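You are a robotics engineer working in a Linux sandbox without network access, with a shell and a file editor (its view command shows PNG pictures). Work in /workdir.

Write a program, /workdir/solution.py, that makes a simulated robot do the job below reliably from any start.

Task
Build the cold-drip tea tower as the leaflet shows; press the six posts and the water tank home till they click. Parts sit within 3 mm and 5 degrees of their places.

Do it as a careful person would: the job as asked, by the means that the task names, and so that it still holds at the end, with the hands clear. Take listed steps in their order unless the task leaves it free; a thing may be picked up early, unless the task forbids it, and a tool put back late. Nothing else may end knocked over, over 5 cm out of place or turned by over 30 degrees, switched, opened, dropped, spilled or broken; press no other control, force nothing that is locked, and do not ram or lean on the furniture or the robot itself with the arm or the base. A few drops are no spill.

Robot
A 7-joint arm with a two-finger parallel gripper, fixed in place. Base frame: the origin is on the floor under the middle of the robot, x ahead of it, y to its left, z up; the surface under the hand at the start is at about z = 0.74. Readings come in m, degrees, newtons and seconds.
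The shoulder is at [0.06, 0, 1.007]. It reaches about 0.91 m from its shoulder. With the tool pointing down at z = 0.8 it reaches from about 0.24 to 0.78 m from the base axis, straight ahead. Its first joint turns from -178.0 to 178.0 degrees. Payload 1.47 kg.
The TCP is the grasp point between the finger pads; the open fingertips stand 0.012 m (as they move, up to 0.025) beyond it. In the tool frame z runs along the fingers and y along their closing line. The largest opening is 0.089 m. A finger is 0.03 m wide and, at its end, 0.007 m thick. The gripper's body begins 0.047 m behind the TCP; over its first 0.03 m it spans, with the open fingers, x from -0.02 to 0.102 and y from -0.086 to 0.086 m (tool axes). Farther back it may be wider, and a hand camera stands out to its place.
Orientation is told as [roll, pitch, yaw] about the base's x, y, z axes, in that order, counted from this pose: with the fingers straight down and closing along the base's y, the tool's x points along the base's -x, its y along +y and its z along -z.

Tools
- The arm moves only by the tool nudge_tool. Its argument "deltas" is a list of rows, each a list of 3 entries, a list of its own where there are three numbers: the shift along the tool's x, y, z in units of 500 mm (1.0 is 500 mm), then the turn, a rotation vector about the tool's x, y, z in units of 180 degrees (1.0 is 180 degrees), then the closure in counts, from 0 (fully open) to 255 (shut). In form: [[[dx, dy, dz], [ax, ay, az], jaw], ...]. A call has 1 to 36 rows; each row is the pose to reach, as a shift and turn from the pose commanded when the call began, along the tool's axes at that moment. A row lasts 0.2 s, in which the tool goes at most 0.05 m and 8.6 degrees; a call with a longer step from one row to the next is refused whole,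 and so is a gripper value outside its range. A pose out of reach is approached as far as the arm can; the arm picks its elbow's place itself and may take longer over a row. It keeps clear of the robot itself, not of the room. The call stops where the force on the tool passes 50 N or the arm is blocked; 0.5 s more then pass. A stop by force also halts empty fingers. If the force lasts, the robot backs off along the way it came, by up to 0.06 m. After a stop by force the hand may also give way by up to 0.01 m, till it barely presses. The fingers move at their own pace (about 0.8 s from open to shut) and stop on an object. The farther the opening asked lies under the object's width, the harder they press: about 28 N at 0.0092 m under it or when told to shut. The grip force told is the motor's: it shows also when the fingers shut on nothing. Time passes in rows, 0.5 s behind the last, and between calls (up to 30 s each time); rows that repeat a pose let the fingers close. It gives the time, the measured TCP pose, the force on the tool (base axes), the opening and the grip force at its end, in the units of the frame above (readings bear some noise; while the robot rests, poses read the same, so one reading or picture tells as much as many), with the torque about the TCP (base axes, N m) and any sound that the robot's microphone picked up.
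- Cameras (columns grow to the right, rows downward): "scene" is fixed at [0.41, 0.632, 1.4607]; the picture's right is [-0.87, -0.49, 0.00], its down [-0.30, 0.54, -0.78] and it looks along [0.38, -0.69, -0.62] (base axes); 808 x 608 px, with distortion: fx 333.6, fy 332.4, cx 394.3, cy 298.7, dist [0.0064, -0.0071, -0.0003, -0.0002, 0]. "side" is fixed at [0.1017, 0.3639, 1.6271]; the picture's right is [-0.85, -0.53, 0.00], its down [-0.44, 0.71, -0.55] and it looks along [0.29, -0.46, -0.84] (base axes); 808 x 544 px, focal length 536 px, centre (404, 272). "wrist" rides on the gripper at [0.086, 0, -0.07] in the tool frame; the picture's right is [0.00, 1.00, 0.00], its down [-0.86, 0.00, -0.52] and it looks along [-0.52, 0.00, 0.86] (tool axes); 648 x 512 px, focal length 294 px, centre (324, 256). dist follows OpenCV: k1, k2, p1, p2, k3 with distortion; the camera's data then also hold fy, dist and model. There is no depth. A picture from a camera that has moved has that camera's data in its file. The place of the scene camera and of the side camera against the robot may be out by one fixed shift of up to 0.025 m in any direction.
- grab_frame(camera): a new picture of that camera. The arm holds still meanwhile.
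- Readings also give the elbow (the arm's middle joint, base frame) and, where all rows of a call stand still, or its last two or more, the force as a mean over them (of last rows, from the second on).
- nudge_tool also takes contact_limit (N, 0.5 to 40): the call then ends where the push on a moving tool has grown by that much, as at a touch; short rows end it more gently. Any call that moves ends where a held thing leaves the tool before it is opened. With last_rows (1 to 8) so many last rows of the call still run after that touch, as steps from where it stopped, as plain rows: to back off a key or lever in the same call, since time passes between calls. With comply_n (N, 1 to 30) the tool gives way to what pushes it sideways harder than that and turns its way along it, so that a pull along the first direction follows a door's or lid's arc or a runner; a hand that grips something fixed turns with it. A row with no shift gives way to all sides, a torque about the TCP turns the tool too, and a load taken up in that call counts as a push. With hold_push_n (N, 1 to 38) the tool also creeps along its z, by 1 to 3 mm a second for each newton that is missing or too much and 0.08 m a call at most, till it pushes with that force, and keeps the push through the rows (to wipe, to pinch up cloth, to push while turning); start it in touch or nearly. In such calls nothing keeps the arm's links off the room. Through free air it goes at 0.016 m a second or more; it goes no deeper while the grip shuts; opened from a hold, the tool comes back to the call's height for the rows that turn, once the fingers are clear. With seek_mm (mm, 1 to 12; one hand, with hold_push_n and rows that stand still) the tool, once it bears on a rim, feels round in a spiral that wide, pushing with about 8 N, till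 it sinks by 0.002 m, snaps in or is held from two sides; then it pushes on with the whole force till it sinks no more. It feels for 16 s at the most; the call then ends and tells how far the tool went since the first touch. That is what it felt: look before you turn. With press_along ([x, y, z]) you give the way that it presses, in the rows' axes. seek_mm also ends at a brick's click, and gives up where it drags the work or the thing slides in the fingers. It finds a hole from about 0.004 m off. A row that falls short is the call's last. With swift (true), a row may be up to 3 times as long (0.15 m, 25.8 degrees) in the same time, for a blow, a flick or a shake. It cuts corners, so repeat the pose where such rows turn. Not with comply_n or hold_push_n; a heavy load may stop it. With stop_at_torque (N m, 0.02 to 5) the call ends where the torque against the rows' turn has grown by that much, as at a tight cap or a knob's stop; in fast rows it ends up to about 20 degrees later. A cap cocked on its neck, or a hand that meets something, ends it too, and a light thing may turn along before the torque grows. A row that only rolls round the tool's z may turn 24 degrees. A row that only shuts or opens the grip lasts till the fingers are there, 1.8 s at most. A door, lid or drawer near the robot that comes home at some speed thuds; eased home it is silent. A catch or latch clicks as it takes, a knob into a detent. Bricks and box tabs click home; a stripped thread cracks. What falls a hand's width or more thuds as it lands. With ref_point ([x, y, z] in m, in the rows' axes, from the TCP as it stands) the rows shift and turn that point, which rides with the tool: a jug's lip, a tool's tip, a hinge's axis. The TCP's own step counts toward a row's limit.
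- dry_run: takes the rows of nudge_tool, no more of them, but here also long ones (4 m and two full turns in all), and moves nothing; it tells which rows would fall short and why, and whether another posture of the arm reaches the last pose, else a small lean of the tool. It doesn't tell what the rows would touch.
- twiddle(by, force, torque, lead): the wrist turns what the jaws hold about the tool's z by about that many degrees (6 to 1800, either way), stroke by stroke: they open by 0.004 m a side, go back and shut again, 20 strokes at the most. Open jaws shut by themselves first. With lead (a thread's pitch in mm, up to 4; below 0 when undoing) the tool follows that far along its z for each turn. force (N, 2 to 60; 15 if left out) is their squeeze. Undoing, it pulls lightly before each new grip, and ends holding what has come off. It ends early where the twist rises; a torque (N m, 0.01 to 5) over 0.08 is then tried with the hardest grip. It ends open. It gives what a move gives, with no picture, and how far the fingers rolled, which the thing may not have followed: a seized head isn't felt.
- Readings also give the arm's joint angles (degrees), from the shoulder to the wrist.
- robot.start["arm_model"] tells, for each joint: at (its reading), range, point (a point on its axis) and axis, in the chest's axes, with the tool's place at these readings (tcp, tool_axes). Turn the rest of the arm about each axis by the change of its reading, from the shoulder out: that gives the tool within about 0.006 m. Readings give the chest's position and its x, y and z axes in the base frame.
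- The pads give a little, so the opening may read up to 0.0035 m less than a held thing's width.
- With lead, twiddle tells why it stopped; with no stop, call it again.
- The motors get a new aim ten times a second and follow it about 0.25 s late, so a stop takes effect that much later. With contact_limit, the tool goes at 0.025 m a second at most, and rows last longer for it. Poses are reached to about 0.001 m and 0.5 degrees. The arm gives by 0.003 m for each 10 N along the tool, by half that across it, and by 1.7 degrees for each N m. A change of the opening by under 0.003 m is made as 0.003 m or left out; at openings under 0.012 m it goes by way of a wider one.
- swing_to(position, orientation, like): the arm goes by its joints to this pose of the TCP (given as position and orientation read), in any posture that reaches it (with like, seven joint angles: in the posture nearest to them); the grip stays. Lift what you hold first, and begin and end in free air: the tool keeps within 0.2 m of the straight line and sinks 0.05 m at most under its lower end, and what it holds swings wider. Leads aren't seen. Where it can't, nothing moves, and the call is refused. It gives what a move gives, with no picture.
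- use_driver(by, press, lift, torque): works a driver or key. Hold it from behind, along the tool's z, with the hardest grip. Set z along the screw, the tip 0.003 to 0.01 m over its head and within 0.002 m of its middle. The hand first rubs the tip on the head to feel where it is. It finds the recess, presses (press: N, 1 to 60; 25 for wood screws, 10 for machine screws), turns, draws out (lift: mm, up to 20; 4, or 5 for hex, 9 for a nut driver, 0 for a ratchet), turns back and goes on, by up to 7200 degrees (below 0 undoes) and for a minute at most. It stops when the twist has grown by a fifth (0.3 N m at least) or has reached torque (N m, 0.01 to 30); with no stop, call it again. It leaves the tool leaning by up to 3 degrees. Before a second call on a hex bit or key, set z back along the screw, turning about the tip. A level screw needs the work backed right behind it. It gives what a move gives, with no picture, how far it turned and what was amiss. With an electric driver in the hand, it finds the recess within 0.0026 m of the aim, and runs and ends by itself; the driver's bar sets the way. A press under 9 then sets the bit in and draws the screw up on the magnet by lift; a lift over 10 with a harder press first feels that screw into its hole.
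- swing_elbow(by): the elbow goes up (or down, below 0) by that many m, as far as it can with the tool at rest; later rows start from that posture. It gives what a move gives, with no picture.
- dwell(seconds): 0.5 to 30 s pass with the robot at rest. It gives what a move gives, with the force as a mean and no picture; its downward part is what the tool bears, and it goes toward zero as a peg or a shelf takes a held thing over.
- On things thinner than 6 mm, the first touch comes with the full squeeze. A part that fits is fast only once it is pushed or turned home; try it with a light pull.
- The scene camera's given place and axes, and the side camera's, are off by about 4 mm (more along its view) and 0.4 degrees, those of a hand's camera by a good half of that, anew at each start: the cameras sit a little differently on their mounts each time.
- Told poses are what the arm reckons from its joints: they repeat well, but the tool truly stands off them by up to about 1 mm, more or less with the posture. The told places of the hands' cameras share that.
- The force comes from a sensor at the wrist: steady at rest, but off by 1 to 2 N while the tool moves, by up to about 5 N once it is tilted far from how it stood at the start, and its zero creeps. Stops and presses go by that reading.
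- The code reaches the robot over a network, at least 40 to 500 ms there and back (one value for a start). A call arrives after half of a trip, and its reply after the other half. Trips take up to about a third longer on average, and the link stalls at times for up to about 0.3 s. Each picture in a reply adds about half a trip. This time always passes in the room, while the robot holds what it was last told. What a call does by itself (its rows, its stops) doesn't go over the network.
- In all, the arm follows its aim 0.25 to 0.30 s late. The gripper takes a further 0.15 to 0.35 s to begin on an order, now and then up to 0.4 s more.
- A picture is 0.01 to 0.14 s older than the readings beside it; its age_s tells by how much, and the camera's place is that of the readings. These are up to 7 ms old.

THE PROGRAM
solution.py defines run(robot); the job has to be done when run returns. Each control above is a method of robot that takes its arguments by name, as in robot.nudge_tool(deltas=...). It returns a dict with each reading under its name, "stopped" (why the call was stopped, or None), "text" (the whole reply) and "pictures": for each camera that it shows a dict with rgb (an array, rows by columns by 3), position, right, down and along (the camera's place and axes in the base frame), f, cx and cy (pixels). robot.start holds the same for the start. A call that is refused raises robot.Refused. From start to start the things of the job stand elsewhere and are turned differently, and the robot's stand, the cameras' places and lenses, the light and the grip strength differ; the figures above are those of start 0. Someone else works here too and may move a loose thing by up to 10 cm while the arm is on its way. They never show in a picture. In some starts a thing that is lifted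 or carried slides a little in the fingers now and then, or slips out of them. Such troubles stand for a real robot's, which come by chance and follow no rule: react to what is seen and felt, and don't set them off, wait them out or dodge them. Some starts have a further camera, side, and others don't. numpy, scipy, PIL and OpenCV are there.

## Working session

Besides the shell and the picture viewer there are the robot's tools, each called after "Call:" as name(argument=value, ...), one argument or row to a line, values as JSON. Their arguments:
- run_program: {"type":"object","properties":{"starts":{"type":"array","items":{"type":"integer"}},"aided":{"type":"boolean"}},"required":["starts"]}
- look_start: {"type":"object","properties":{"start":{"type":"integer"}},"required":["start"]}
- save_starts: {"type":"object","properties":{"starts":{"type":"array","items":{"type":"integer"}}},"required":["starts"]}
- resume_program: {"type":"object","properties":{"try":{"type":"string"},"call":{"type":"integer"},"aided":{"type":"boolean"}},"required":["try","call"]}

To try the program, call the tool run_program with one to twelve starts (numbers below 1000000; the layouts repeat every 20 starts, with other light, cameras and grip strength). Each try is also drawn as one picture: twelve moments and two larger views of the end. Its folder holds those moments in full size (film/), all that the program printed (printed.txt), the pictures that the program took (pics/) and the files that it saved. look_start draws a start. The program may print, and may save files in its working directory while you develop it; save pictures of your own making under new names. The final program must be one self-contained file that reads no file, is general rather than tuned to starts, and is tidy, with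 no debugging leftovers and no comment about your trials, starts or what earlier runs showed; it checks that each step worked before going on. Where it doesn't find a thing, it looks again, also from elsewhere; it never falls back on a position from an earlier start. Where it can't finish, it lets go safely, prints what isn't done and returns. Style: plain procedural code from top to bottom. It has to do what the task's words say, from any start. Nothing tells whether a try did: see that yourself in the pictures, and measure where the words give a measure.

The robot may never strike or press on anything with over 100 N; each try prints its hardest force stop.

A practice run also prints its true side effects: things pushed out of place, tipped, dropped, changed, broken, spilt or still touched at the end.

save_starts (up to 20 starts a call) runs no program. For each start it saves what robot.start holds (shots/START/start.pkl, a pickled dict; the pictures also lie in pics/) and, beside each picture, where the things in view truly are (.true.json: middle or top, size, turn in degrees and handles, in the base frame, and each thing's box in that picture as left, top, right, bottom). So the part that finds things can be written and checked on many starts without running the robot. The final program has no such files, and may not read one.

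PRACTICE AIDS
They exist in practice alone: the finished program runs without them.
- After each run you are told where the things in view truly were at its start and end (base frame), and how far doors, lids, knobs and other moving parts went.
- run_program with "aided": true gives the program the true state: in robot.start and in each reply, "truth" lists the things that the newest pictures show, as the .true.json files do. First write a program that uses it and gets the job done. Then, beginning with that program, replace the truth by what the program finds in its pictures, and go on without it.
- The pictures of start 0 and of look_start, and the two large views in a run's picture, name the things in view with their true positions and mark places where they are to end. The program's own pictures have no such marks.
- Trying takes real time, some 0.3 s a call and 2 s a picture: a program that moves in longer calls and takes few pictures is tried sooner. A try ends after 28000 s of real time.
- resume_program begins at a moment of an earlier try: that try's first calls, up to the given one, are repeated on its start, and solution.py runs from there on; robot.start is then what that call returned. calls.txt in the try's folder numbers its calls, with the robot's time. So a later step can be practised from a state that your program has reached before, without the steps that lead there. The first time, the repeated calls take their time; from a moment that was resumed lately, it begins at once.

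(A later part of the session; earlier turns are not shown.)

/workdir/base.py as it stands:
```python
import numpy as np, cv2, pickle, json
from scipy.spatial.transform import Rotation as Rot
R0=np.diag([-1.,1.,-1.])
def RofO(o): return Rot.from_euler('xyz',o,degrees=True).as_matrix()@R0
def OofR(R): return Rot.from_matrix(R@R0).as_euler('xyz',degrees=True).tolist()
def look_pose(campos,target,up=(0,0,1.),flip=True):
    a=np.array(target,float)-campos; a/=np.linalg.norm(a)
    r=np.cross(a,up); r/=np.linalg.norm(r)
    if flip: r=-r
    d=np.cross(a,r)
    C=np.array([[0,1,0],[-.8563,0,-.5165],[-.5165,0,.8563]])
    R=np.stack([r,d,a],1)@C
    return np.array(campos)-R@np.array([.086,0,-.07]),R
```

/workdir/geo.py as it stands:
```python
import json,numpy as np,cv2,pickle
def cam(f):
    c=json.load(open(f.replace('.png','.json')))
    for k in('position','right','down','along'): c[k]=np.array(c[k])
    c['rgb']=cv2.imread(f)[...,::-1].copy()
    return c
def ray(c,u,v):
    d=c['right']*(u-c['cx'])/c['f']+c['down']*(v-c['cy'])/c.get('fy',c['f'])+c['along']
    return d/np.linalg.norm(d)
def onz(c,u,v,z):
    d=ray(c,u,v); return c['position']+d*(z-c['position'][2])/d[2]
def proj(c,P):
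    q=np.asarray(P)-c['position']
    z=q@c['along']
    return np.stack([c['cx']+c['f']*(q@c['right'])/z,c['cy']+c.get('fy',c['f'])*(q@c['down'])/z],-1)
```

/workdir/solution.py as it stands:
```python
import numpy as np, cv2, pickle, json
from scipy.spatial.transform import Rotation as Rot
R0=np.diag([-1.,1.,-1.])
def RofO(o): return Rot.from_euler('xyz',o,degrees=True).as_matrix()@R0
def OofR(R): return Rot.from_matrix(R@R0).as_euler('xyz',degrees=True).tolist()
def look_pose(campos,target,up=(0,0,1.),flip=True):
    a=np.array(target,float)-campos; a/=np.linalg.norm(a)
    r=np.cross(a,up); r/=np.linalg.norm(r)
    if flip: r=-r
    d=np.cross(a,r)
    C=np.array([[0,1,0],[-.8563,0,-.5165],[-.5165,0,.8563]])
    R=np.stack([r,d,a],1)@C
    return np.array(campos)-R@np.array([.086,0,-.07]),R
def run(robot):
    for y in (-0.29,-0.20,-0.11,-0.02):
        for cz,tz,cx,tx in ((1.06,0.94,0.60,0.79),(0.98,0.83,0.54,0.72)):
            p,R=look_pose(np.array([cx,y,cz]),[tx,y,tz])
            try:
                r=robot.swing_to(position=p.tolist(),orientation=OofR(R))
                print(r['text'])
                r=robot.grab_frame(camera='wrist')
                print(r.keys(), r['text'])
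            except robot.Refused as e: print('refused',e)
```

View /workdir/v/a.png

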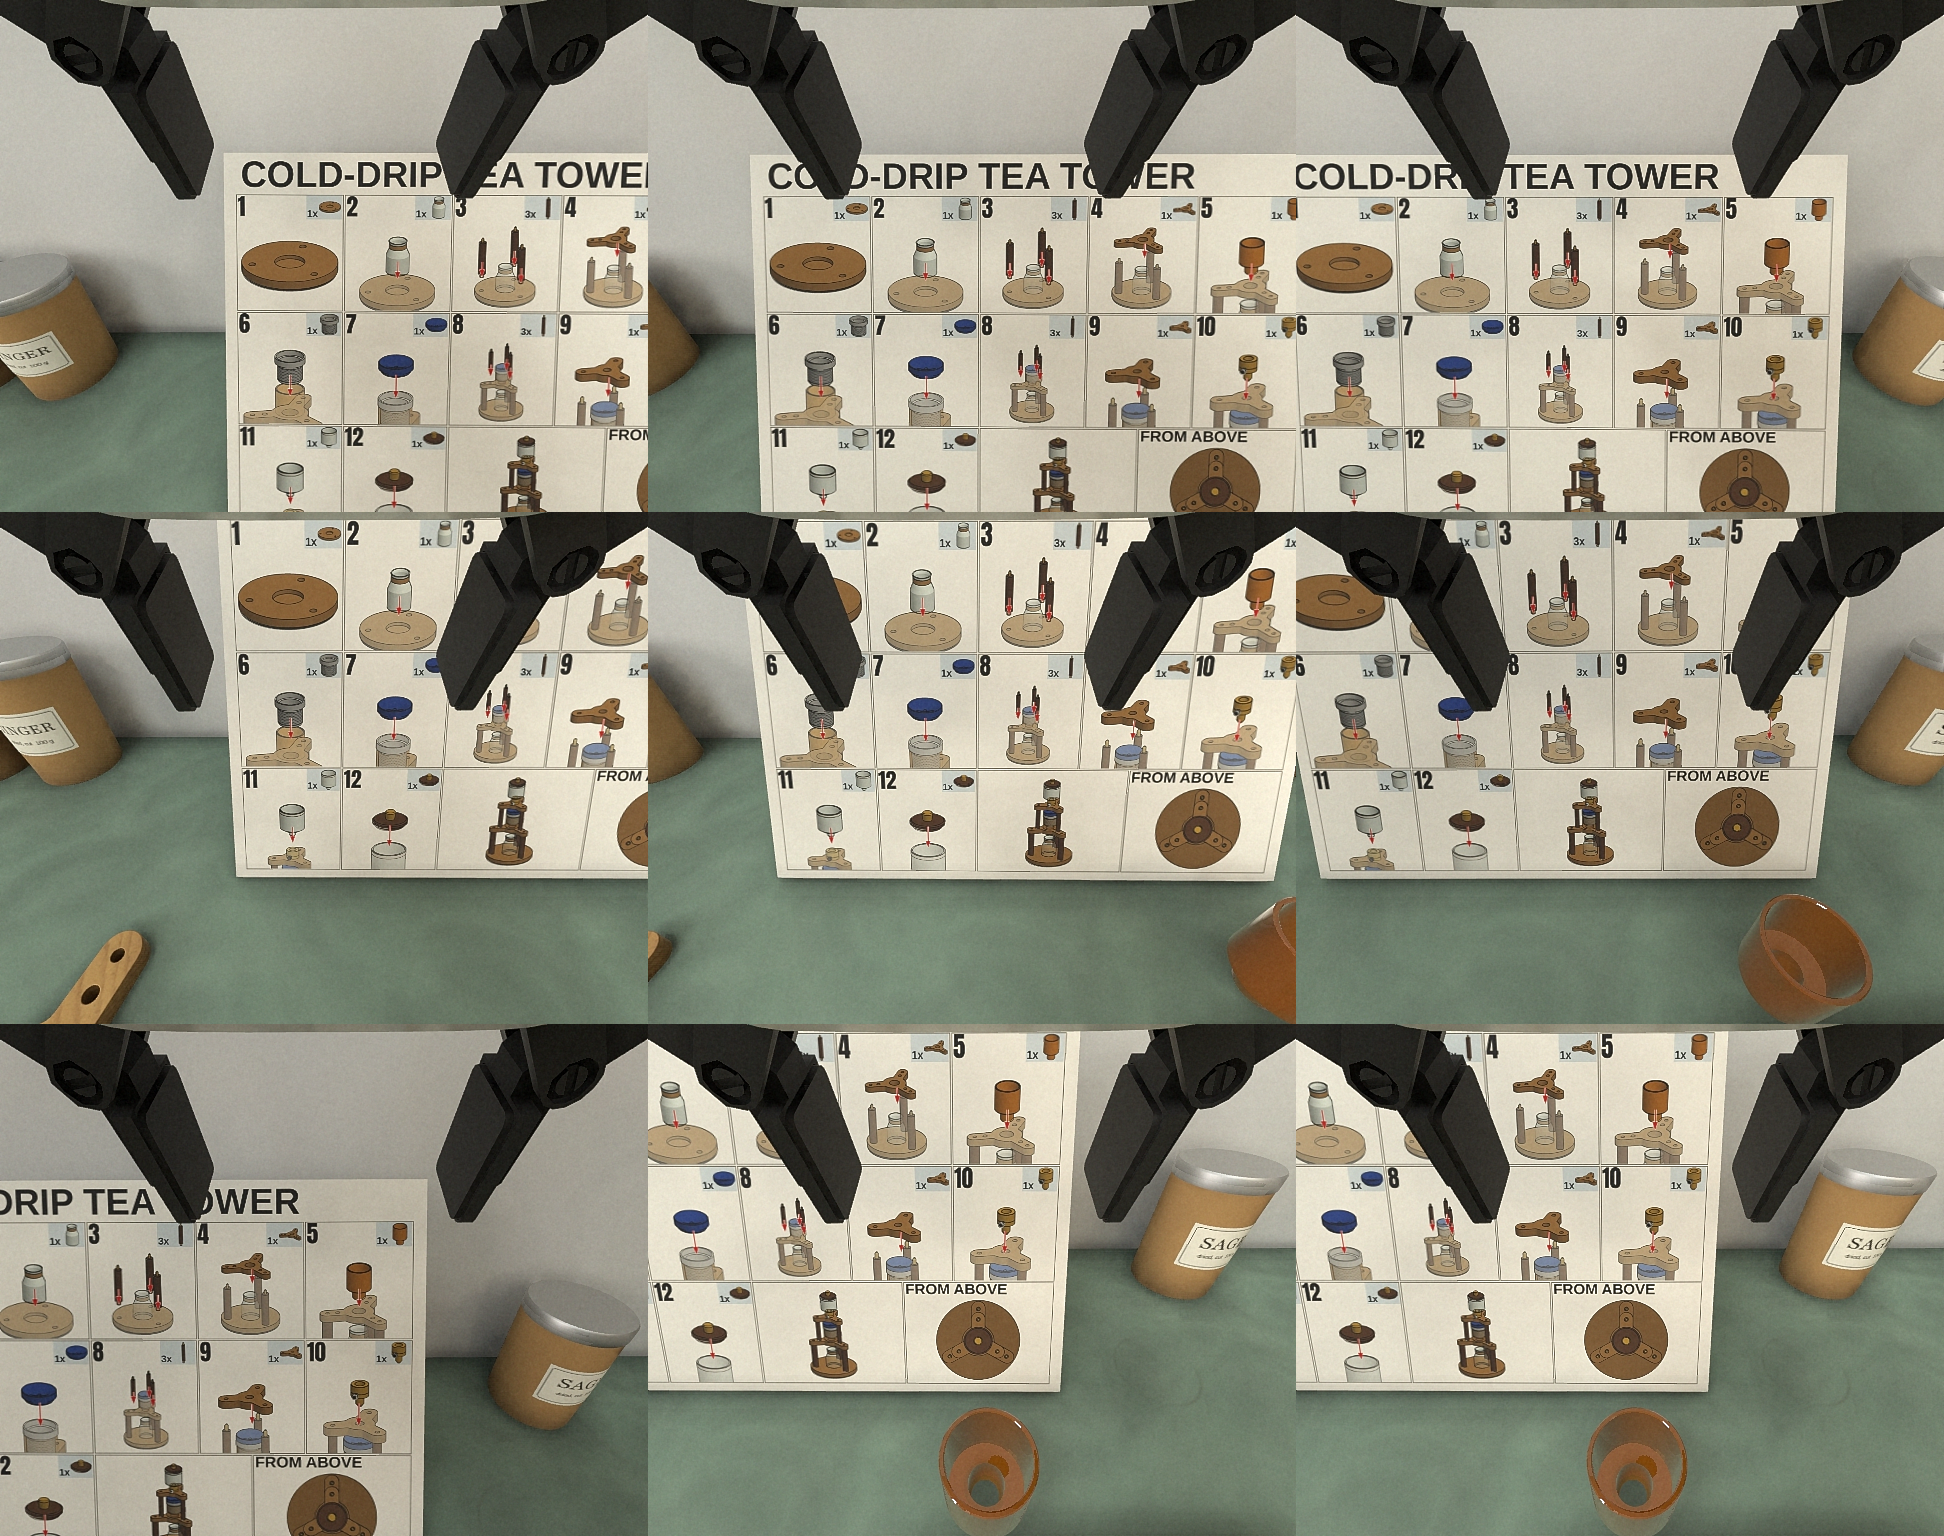

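```bash
cd /workdir; cat >> base.py <<'E'
ARM={}
def arm_init(start):
    m=start['arm_model']
    ARM.update(at=np.array(m['at']),rng=np.array(m['range']),pt=np.array(m['point']),ax=np.array(m['axis']),tcp=np.array(m['tcp']),R=np.array(m['tool_axes']).T,chest=np.array(start['chest position']))
    ARM['ax']/=np.linalg.norm(ARM['ax'],axis=1)[:,None]
def fk(q):
    R=np.eye(3); t=ARM['chest'].copy(); P=[];A=[]
    Rs=Rot.from_rotvec(ARM['ax']*np.radians(q-ARM['at'])[:,None]).as_matrix()
    for i in range(7):
        P.append(R@ARM['pt'][i]+t); A.append(R@ARM['ax'][i])
        t=t+R@(ARM['pt'][i]-Rs[i]@ARM['pt'][i]); R=R@Rs[i]
    return R@ARM['tcp']+t,R@ARM['R'],np.array(P),np.array(A)
def ik(p,R,q0=None):
    az=np.degrees(np.arctan2(p[1],p[0]-.06))
    best=None
    seeds=[q0] if q0 is not None else [np.array([az,10,0,100,0,70,j7]) for j7 in (-120,0,120)]
    for s in seeds:
        q=np.array(s,float)
        for it in range(60):
            t,Rq,P,A=fk(q)
            e=np.r_[p-t,0.3*Rot.from_matrix(R@Rq.T).as_rotvec()]
            J=np.r_[np.cross(A,t-P).T,0.3*A.T]
            W=np.array([1,1,.4,1,1,1,1.])
            Jw=J*W
            Ji=Jw.T@np.linalg.inv(Jw@Jw.T+1e-4*np.eye(6))
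            dq=W*(Ji@e)
            dq*=min(1,0.4/np.abs(dq).max())
            q=np.clip(q+np.degrees(dq),ARM['rng'][:,0]+2,ARM['rng'][:,1]-2)
            if np.linalg.norm(e)<2e-4: break
        if np.linalg.norm(e)<1e-3:
            c=abs(q[2])+abs(q[4])*.5+abs(q[6])*.1
            if best is None or c<best[0]: best=(c,q)
    return None if best is None else best[1]
def swing(robot,p,R):
    q=ik(np.array(p),R)
    if q is None: print('no ik',p,OofR(R)); return None
    try: return robot.swing_to(position=list(map(float,p)),orientation=OofR(R),like=q.tolist())
    except robot.Refused as e: print('refused',e); return None
def down(yaw,tilt=0):
    return Rot.from_euler('z',yaw,degrees=True).as_matrix()@Rot.from_euler('y',tilt,degrees=True).as_matrix()@R0
E
python3 - <<'E'
from base import *
s=pickle.load(open('shots/0/start.pkl','rb')); arm_init(s)
p,R,P,A=fk(np.array([66.6, 45.2, -84.5, 109.9, 60.6, 56.9, 140.3])); print(p,OofR(R))
p,R,P,A=fk(np.zeros(7)); print(p,OofR(R),P.round(4),A.round(3))
for z in (0.76,0.8,0.85,0.9,1.0,1.1,1.15,1.2):
  out=[]
  for tilt in (0,10,20,30,45,60,75,90):
    ok=[r for r in np.arange(0.1,0.95,0.01) if ik(np.array([.06+r,0,z]),down(180,tilt),np.array([0,10,0,100,0,70,0])) is not None]
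    out.append('%d:%.2f-%.2f'%(tilt,min(ok),max(ok)))
  print(z,out)
print(down(180,30))
E
```

```text
[ 0.64367141 -0.01984854  0.94160346] [0.012249819366278962, -19.208475302655415, -0.012806942834762539]
[-4.10514586e-02  3.00723028e-05  1.88949258e+00] [-179.99986038134145, 0.001360311004187086, 0.007508221951413779] [[ 0.06    0.      1.0071]
 [ 0.06    0.      1.0071]
 [ 0.06    0.      1.3001]
 [ 0.1125  0.      1.3001]
 [ 0.035  -0.      1.6426]
 [ 0.035  -0.      1.6426]
 [-0.041   0.      1.7397]] [[ 0.  0.  1.]
 [ 0.  1.  0.]
 [ 0. -0.  1.]
 [ 0.  1.  0.]
 [ 0. -0.  1.]
 [-0.  1.  0.]
 [ 0. -0.  1.]]
0.76 ['0:0.22-0.72', '10:0.27-0.76', '20:0.30-0.80', '30:0.32-0.83', '45:0.30-0.86', '60:0.40-0.87', '75:0.10-0.85', '90:0.10-0.81']
0.8 ['0:0.22-0.72', '10:0.26-0.76', '20:0.30-0.80', '30:0.33-0.83', '45:0.35-0.87', '60:0.37-0.88', '75:0.10-0.87', '90:0.10-0.83']
0.85 ['0:0.19-0.72', '10:0.25-0.76', '20:0.30-0.80', '30:0.34-0.83', '45:0.37-0.87', '60:0.36-0.89', '75:0.46-0.88', '90:0.10-0.85']
0.9 ['0:0.11-0.71', '10:0.20-0.75', '20:0.27-0.79', '30:0.32-0.83', '45:0.38-0.87', '60:0.39-0.89', '75:0.42-0.89', '90:0.10-0.87']
1.0 ['0:0.10-0.68', '10:0.10-0.72', '20:0.10-0.77', '30:0.16-0.81', '45:0.32-0.86', '60:0.39-0.89', '75:0.10-0.90', '90:0.10-0.89']
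1.1 ['0:0.10-0.63', '10:0.10-0.68', '20:0.10-0.73', '30:0.10-0.78', '45:0.15-0.84', '60:0.24-0.88', '75:0.38-0.90', '90:0.10-0.89']
1.15 ['0:0.10-0.59', '10:0.10-0.65', '20:0.10-0.70', '30:0.10-0.75', '45:0.10-0.82', '60:0.19-0.87', '75:0.32-0.89', '90:0.38-0.89']
1.2 ['0:0.10-0.55', '10:0.10-0.61', '20:0.10-0.66', '30:0.10-0.72', '45:0.10-0.79', '60:0.11-0.85', '75:0.22-0.88', '90:0.34-0.88']
[[ 8.66025404e-01 -1.22464680e-16  5.00000000e-01]
 [-1.06057524e-16 -1.00000000e+00 -6.12323400e-17]
 [ 5.00000000e-01  0.00000000e+00 -8.66025404e-01]]
```

```bash
cd /workdir; cat base.py > solution.py; cat >> solution.py <<'E'
def snap(robot,p,R,tag):
    cur=LAST[0]
    if swing(robot,p,R) is None: return
    r=robot.grab_frame(camera='wrist')
    c=r['pictures']['wrist']
    OUT.append((tag,c))
LAST=[None];OUT=[]
def run(robot):
    arm_init(robot.start)
    T={}
    for t in robot.start['truth']:
        T.setdefault(t['name'],[]).append(t)
    print(T.keys())
    for n in ['drip nozzle','water tank','steel infuser','drip dish','small oak shelf','tank lid','tower foot','amber brewing glass','small carafe','large oak shelf','thick post','thin post']:
        t=T[n][len(T[n])//2]; c=np.array(t['centre']); top=t['foot_top_z'][1]
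        az=np.degrees(np.arctan2(c[1],c[0]-.06))
        h=max(top+.045,.83)
        swing(robot,[c[0],c[1],.97],down(az+180))
        for dy in (180,90,20,270):
            if n=='amber brewing glass' and dy==180: continue
            snap(robot,[c[0],c[1],h+(.04 if 'foot' in n or 'large' in n else 0)],down(az+dy),n)
        R=down(az+160,31)
        cp=np.array([c[0],c[1],h+.12])
        snap(robot,cp-R@np.array([.086,0,-.07]),R,n)
        swing(robot,[c[0],c[1],.97],down(az+180))
    for (y,cz,tz,cx,tx) in ((-0.20,0.93,0.80,0.575,0.705),(-0.29,0.93,0.80,0.575,0.705),(-0.28,1.01,0.88,0.635,0.755)):
        p,R=look_pose(np.array([cx,y,cz]),[tx,y,tz])
        swing(robot,p+[-.05,0,.05],R)
    pickle.dump(OUT,open('views.pkl','wb'))
E
sed -i '/for (y,cz,tz,cx,tx) in/,+2d' solution.py; tail -5 solution.py
```

```text
        R=down(az+160,31)
        cp=np.array([c[0],c[1],h+.12])
        snap(robot,cp-R@np.array([.086,0,-.07]),R,n)
        swing(robot,[c[0],c[1],.97],down(az+180))
    pickle.dump(OUT,open('views.pkl','wb'))
```

Call:
run_program(
  starts=[0],
  aided=true,
)

```text
start 0: the program ran to its end; ended at 255 s after 136 calls; force stops 0; side effects: none; picture: runs/004_start0/film.png
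truly, at the start (base frame, m): tower foot middle [0.421, -0.123, 0.751], turned 174.0 degrees; small carafe middle [0.271, -0.059, 0.779], turned 133.0 degrees; large oak shelf middle [0.541, 0.152, 0.747], turned 16.0 degrees; amber brewing glass middle [0.599, -0.298, 0.775], turned -60.0 degrees; steel infuser middle [0.354, -0.485, 0.763], turned 58.0 degrees; drip dish middle [0.442, -0.498, 0.748], turned 6.0 degrees; small oak shelf middle [0.397, -0.311, 0.747], turned 137.0 degrees; drip nozzle middle [0.232, -0.515, 0.761], turned 136.0 degrees; tank lid middle [0.271, -0.224, 0.753], turned 180.0 degrees; thick post middle [0.333, 0.197, 0.808], turned -82.0 degrees; thick post middle [0.34, 0.146, 0.808], turned -82.0 degrees; thick post middle [0.347, 0.094, 0.808], turned -82.0 degrees; thin post middle [0.277, 0.19, 0.8], turned -82.0 degrees; thin post middle [0.284, 0.138, 0.8], turned -82.0 degrees; thin post middle [0.292, 0.087, 0.8], turned -82.0 degrees; water tank middle [0.267, -0.371, 0.769], turned -26.0 degrees
truly, at the end (base frame, m): tower foot middle [0.421, -0.123, 0.751], turned 174.0 degrees; small carafe middle [0.271, -0.059, 0.779], turned 133.0 degrees; large oak shelf middle [0.541, 0.152, 0.747], turned 16.0 degrees; amber brewing glass middle [0.599, -0.298, 0.775], turned -60.0 degrees; steel infuser middle [0.354, -0.485, 0.763], turned 58.0 degrees; drip dish middle [0.442, -0.498, 0.748], turned 6.0 degrees; small oak shelf middle [0.397, -0.311, 0.747], turned 137.0 degrees; drip nozzle middle [0.232, -0.515, 0.761], turned 136.0 degrees; tank lid middle [0.271, -0.224, 0.753], turned 180.0 degrees; thick post middle [0.333, 0.197, 0.808], turned -82.0 degrees; thick post middle [0.34, 0.146, 0.808], turned -82.0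 degrees; thick post middle [0.347, 0.094, 0.808], turned -82.0 degrees; thin post middle [0.277, 0.19, 0.8], turned -82.0 degrees; thin post middle [0.284, 0.138, 0.8], turned -82.0 degrees; thin post middle [0.292, 0.087, 0.8], turned -82.0 degrees; water tank middle [0.267, -0.371, 0.769], turned -26.0 degrees
dict_keys(['tower foot', 'small carafe', 'large oak shelf', 'amber brewing glass', 'steel infuser', 'drip dish', 'small oak shelf', 'drip nozzle', 'tank lid', 'thick post', 'thin post', 'water tank'])
no ik [ 0.2561094  -0.18940483  0.84570501] [-6.3611093629270335e-15, 31.000000000000007, 113.28822182094738]
no ik [ 0.24038406 -0.03706327  0.87870501] [0.0, 31.000000000000007, 144.37789973728914]
no ik [0.24711032 0.13040345 0.91370501] [0.0, 31.000000000000007, -168.3639640013724]
```

```bash
cd /workdir; ls runs/004_start0; cat > crops.py <<'E'
import pickle,sys,numpy as np,cv2,json
from geo import *
V=pickle.load(open('runs/004_start0/views.pkl','rb'))
T={}
for t in json.load(open('shots/0/pics/000_side.true.json'))['things']: T.setdefault(t['name'],[]).append(t)
def sheet(names,out,S=380):
    rows=[]
    for n in names:
        t=T[n][len(T[n])//2]; row=[]
        for k,(tag,c) in enumerate(V):
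            if tag!=n: continue
            uv=proj(c,t['centre']); d=(np.array(t['centre'])-c['position'])@c['along']
            h=max(t['size'])*0.75*c['f']/d
            M=np.array([[-S/2/h,0,S/2+uv[0]*S/2/h],[0,-S/2/h,S/2+uv[1]*S/2/h]])
            im=cv2.warpAffine(c['rgb'][...,::-1],M,(S,S),flags=cv2.INTER_CUBIC)
            cv2.putText(im,str(k),(3,14),0,.5,(0,0,255))
            row.append(im)
        while len(row)<5: row.append(np.zeros((S,S,3),np.uint8))
        rows.append(np.hstack(row))
    cv2.imwrite(out,np.vstack(rows))
if __name__=='__main__':
    sheet(['drip nozzle','water tank','steel infuser','drip dish'],'v/a.png')
    sheet(['tank lid','amber brewing glass','small carafe','thick post'],'v/b.png')
    sheet(['small oak shelf','large oak shelf','tower foot','thin post'],'v/c.png')
E
python3 crops.py
```

```text
calls.txt
film
film.png
pics
printed.txt
solution.py
views.pkl
```

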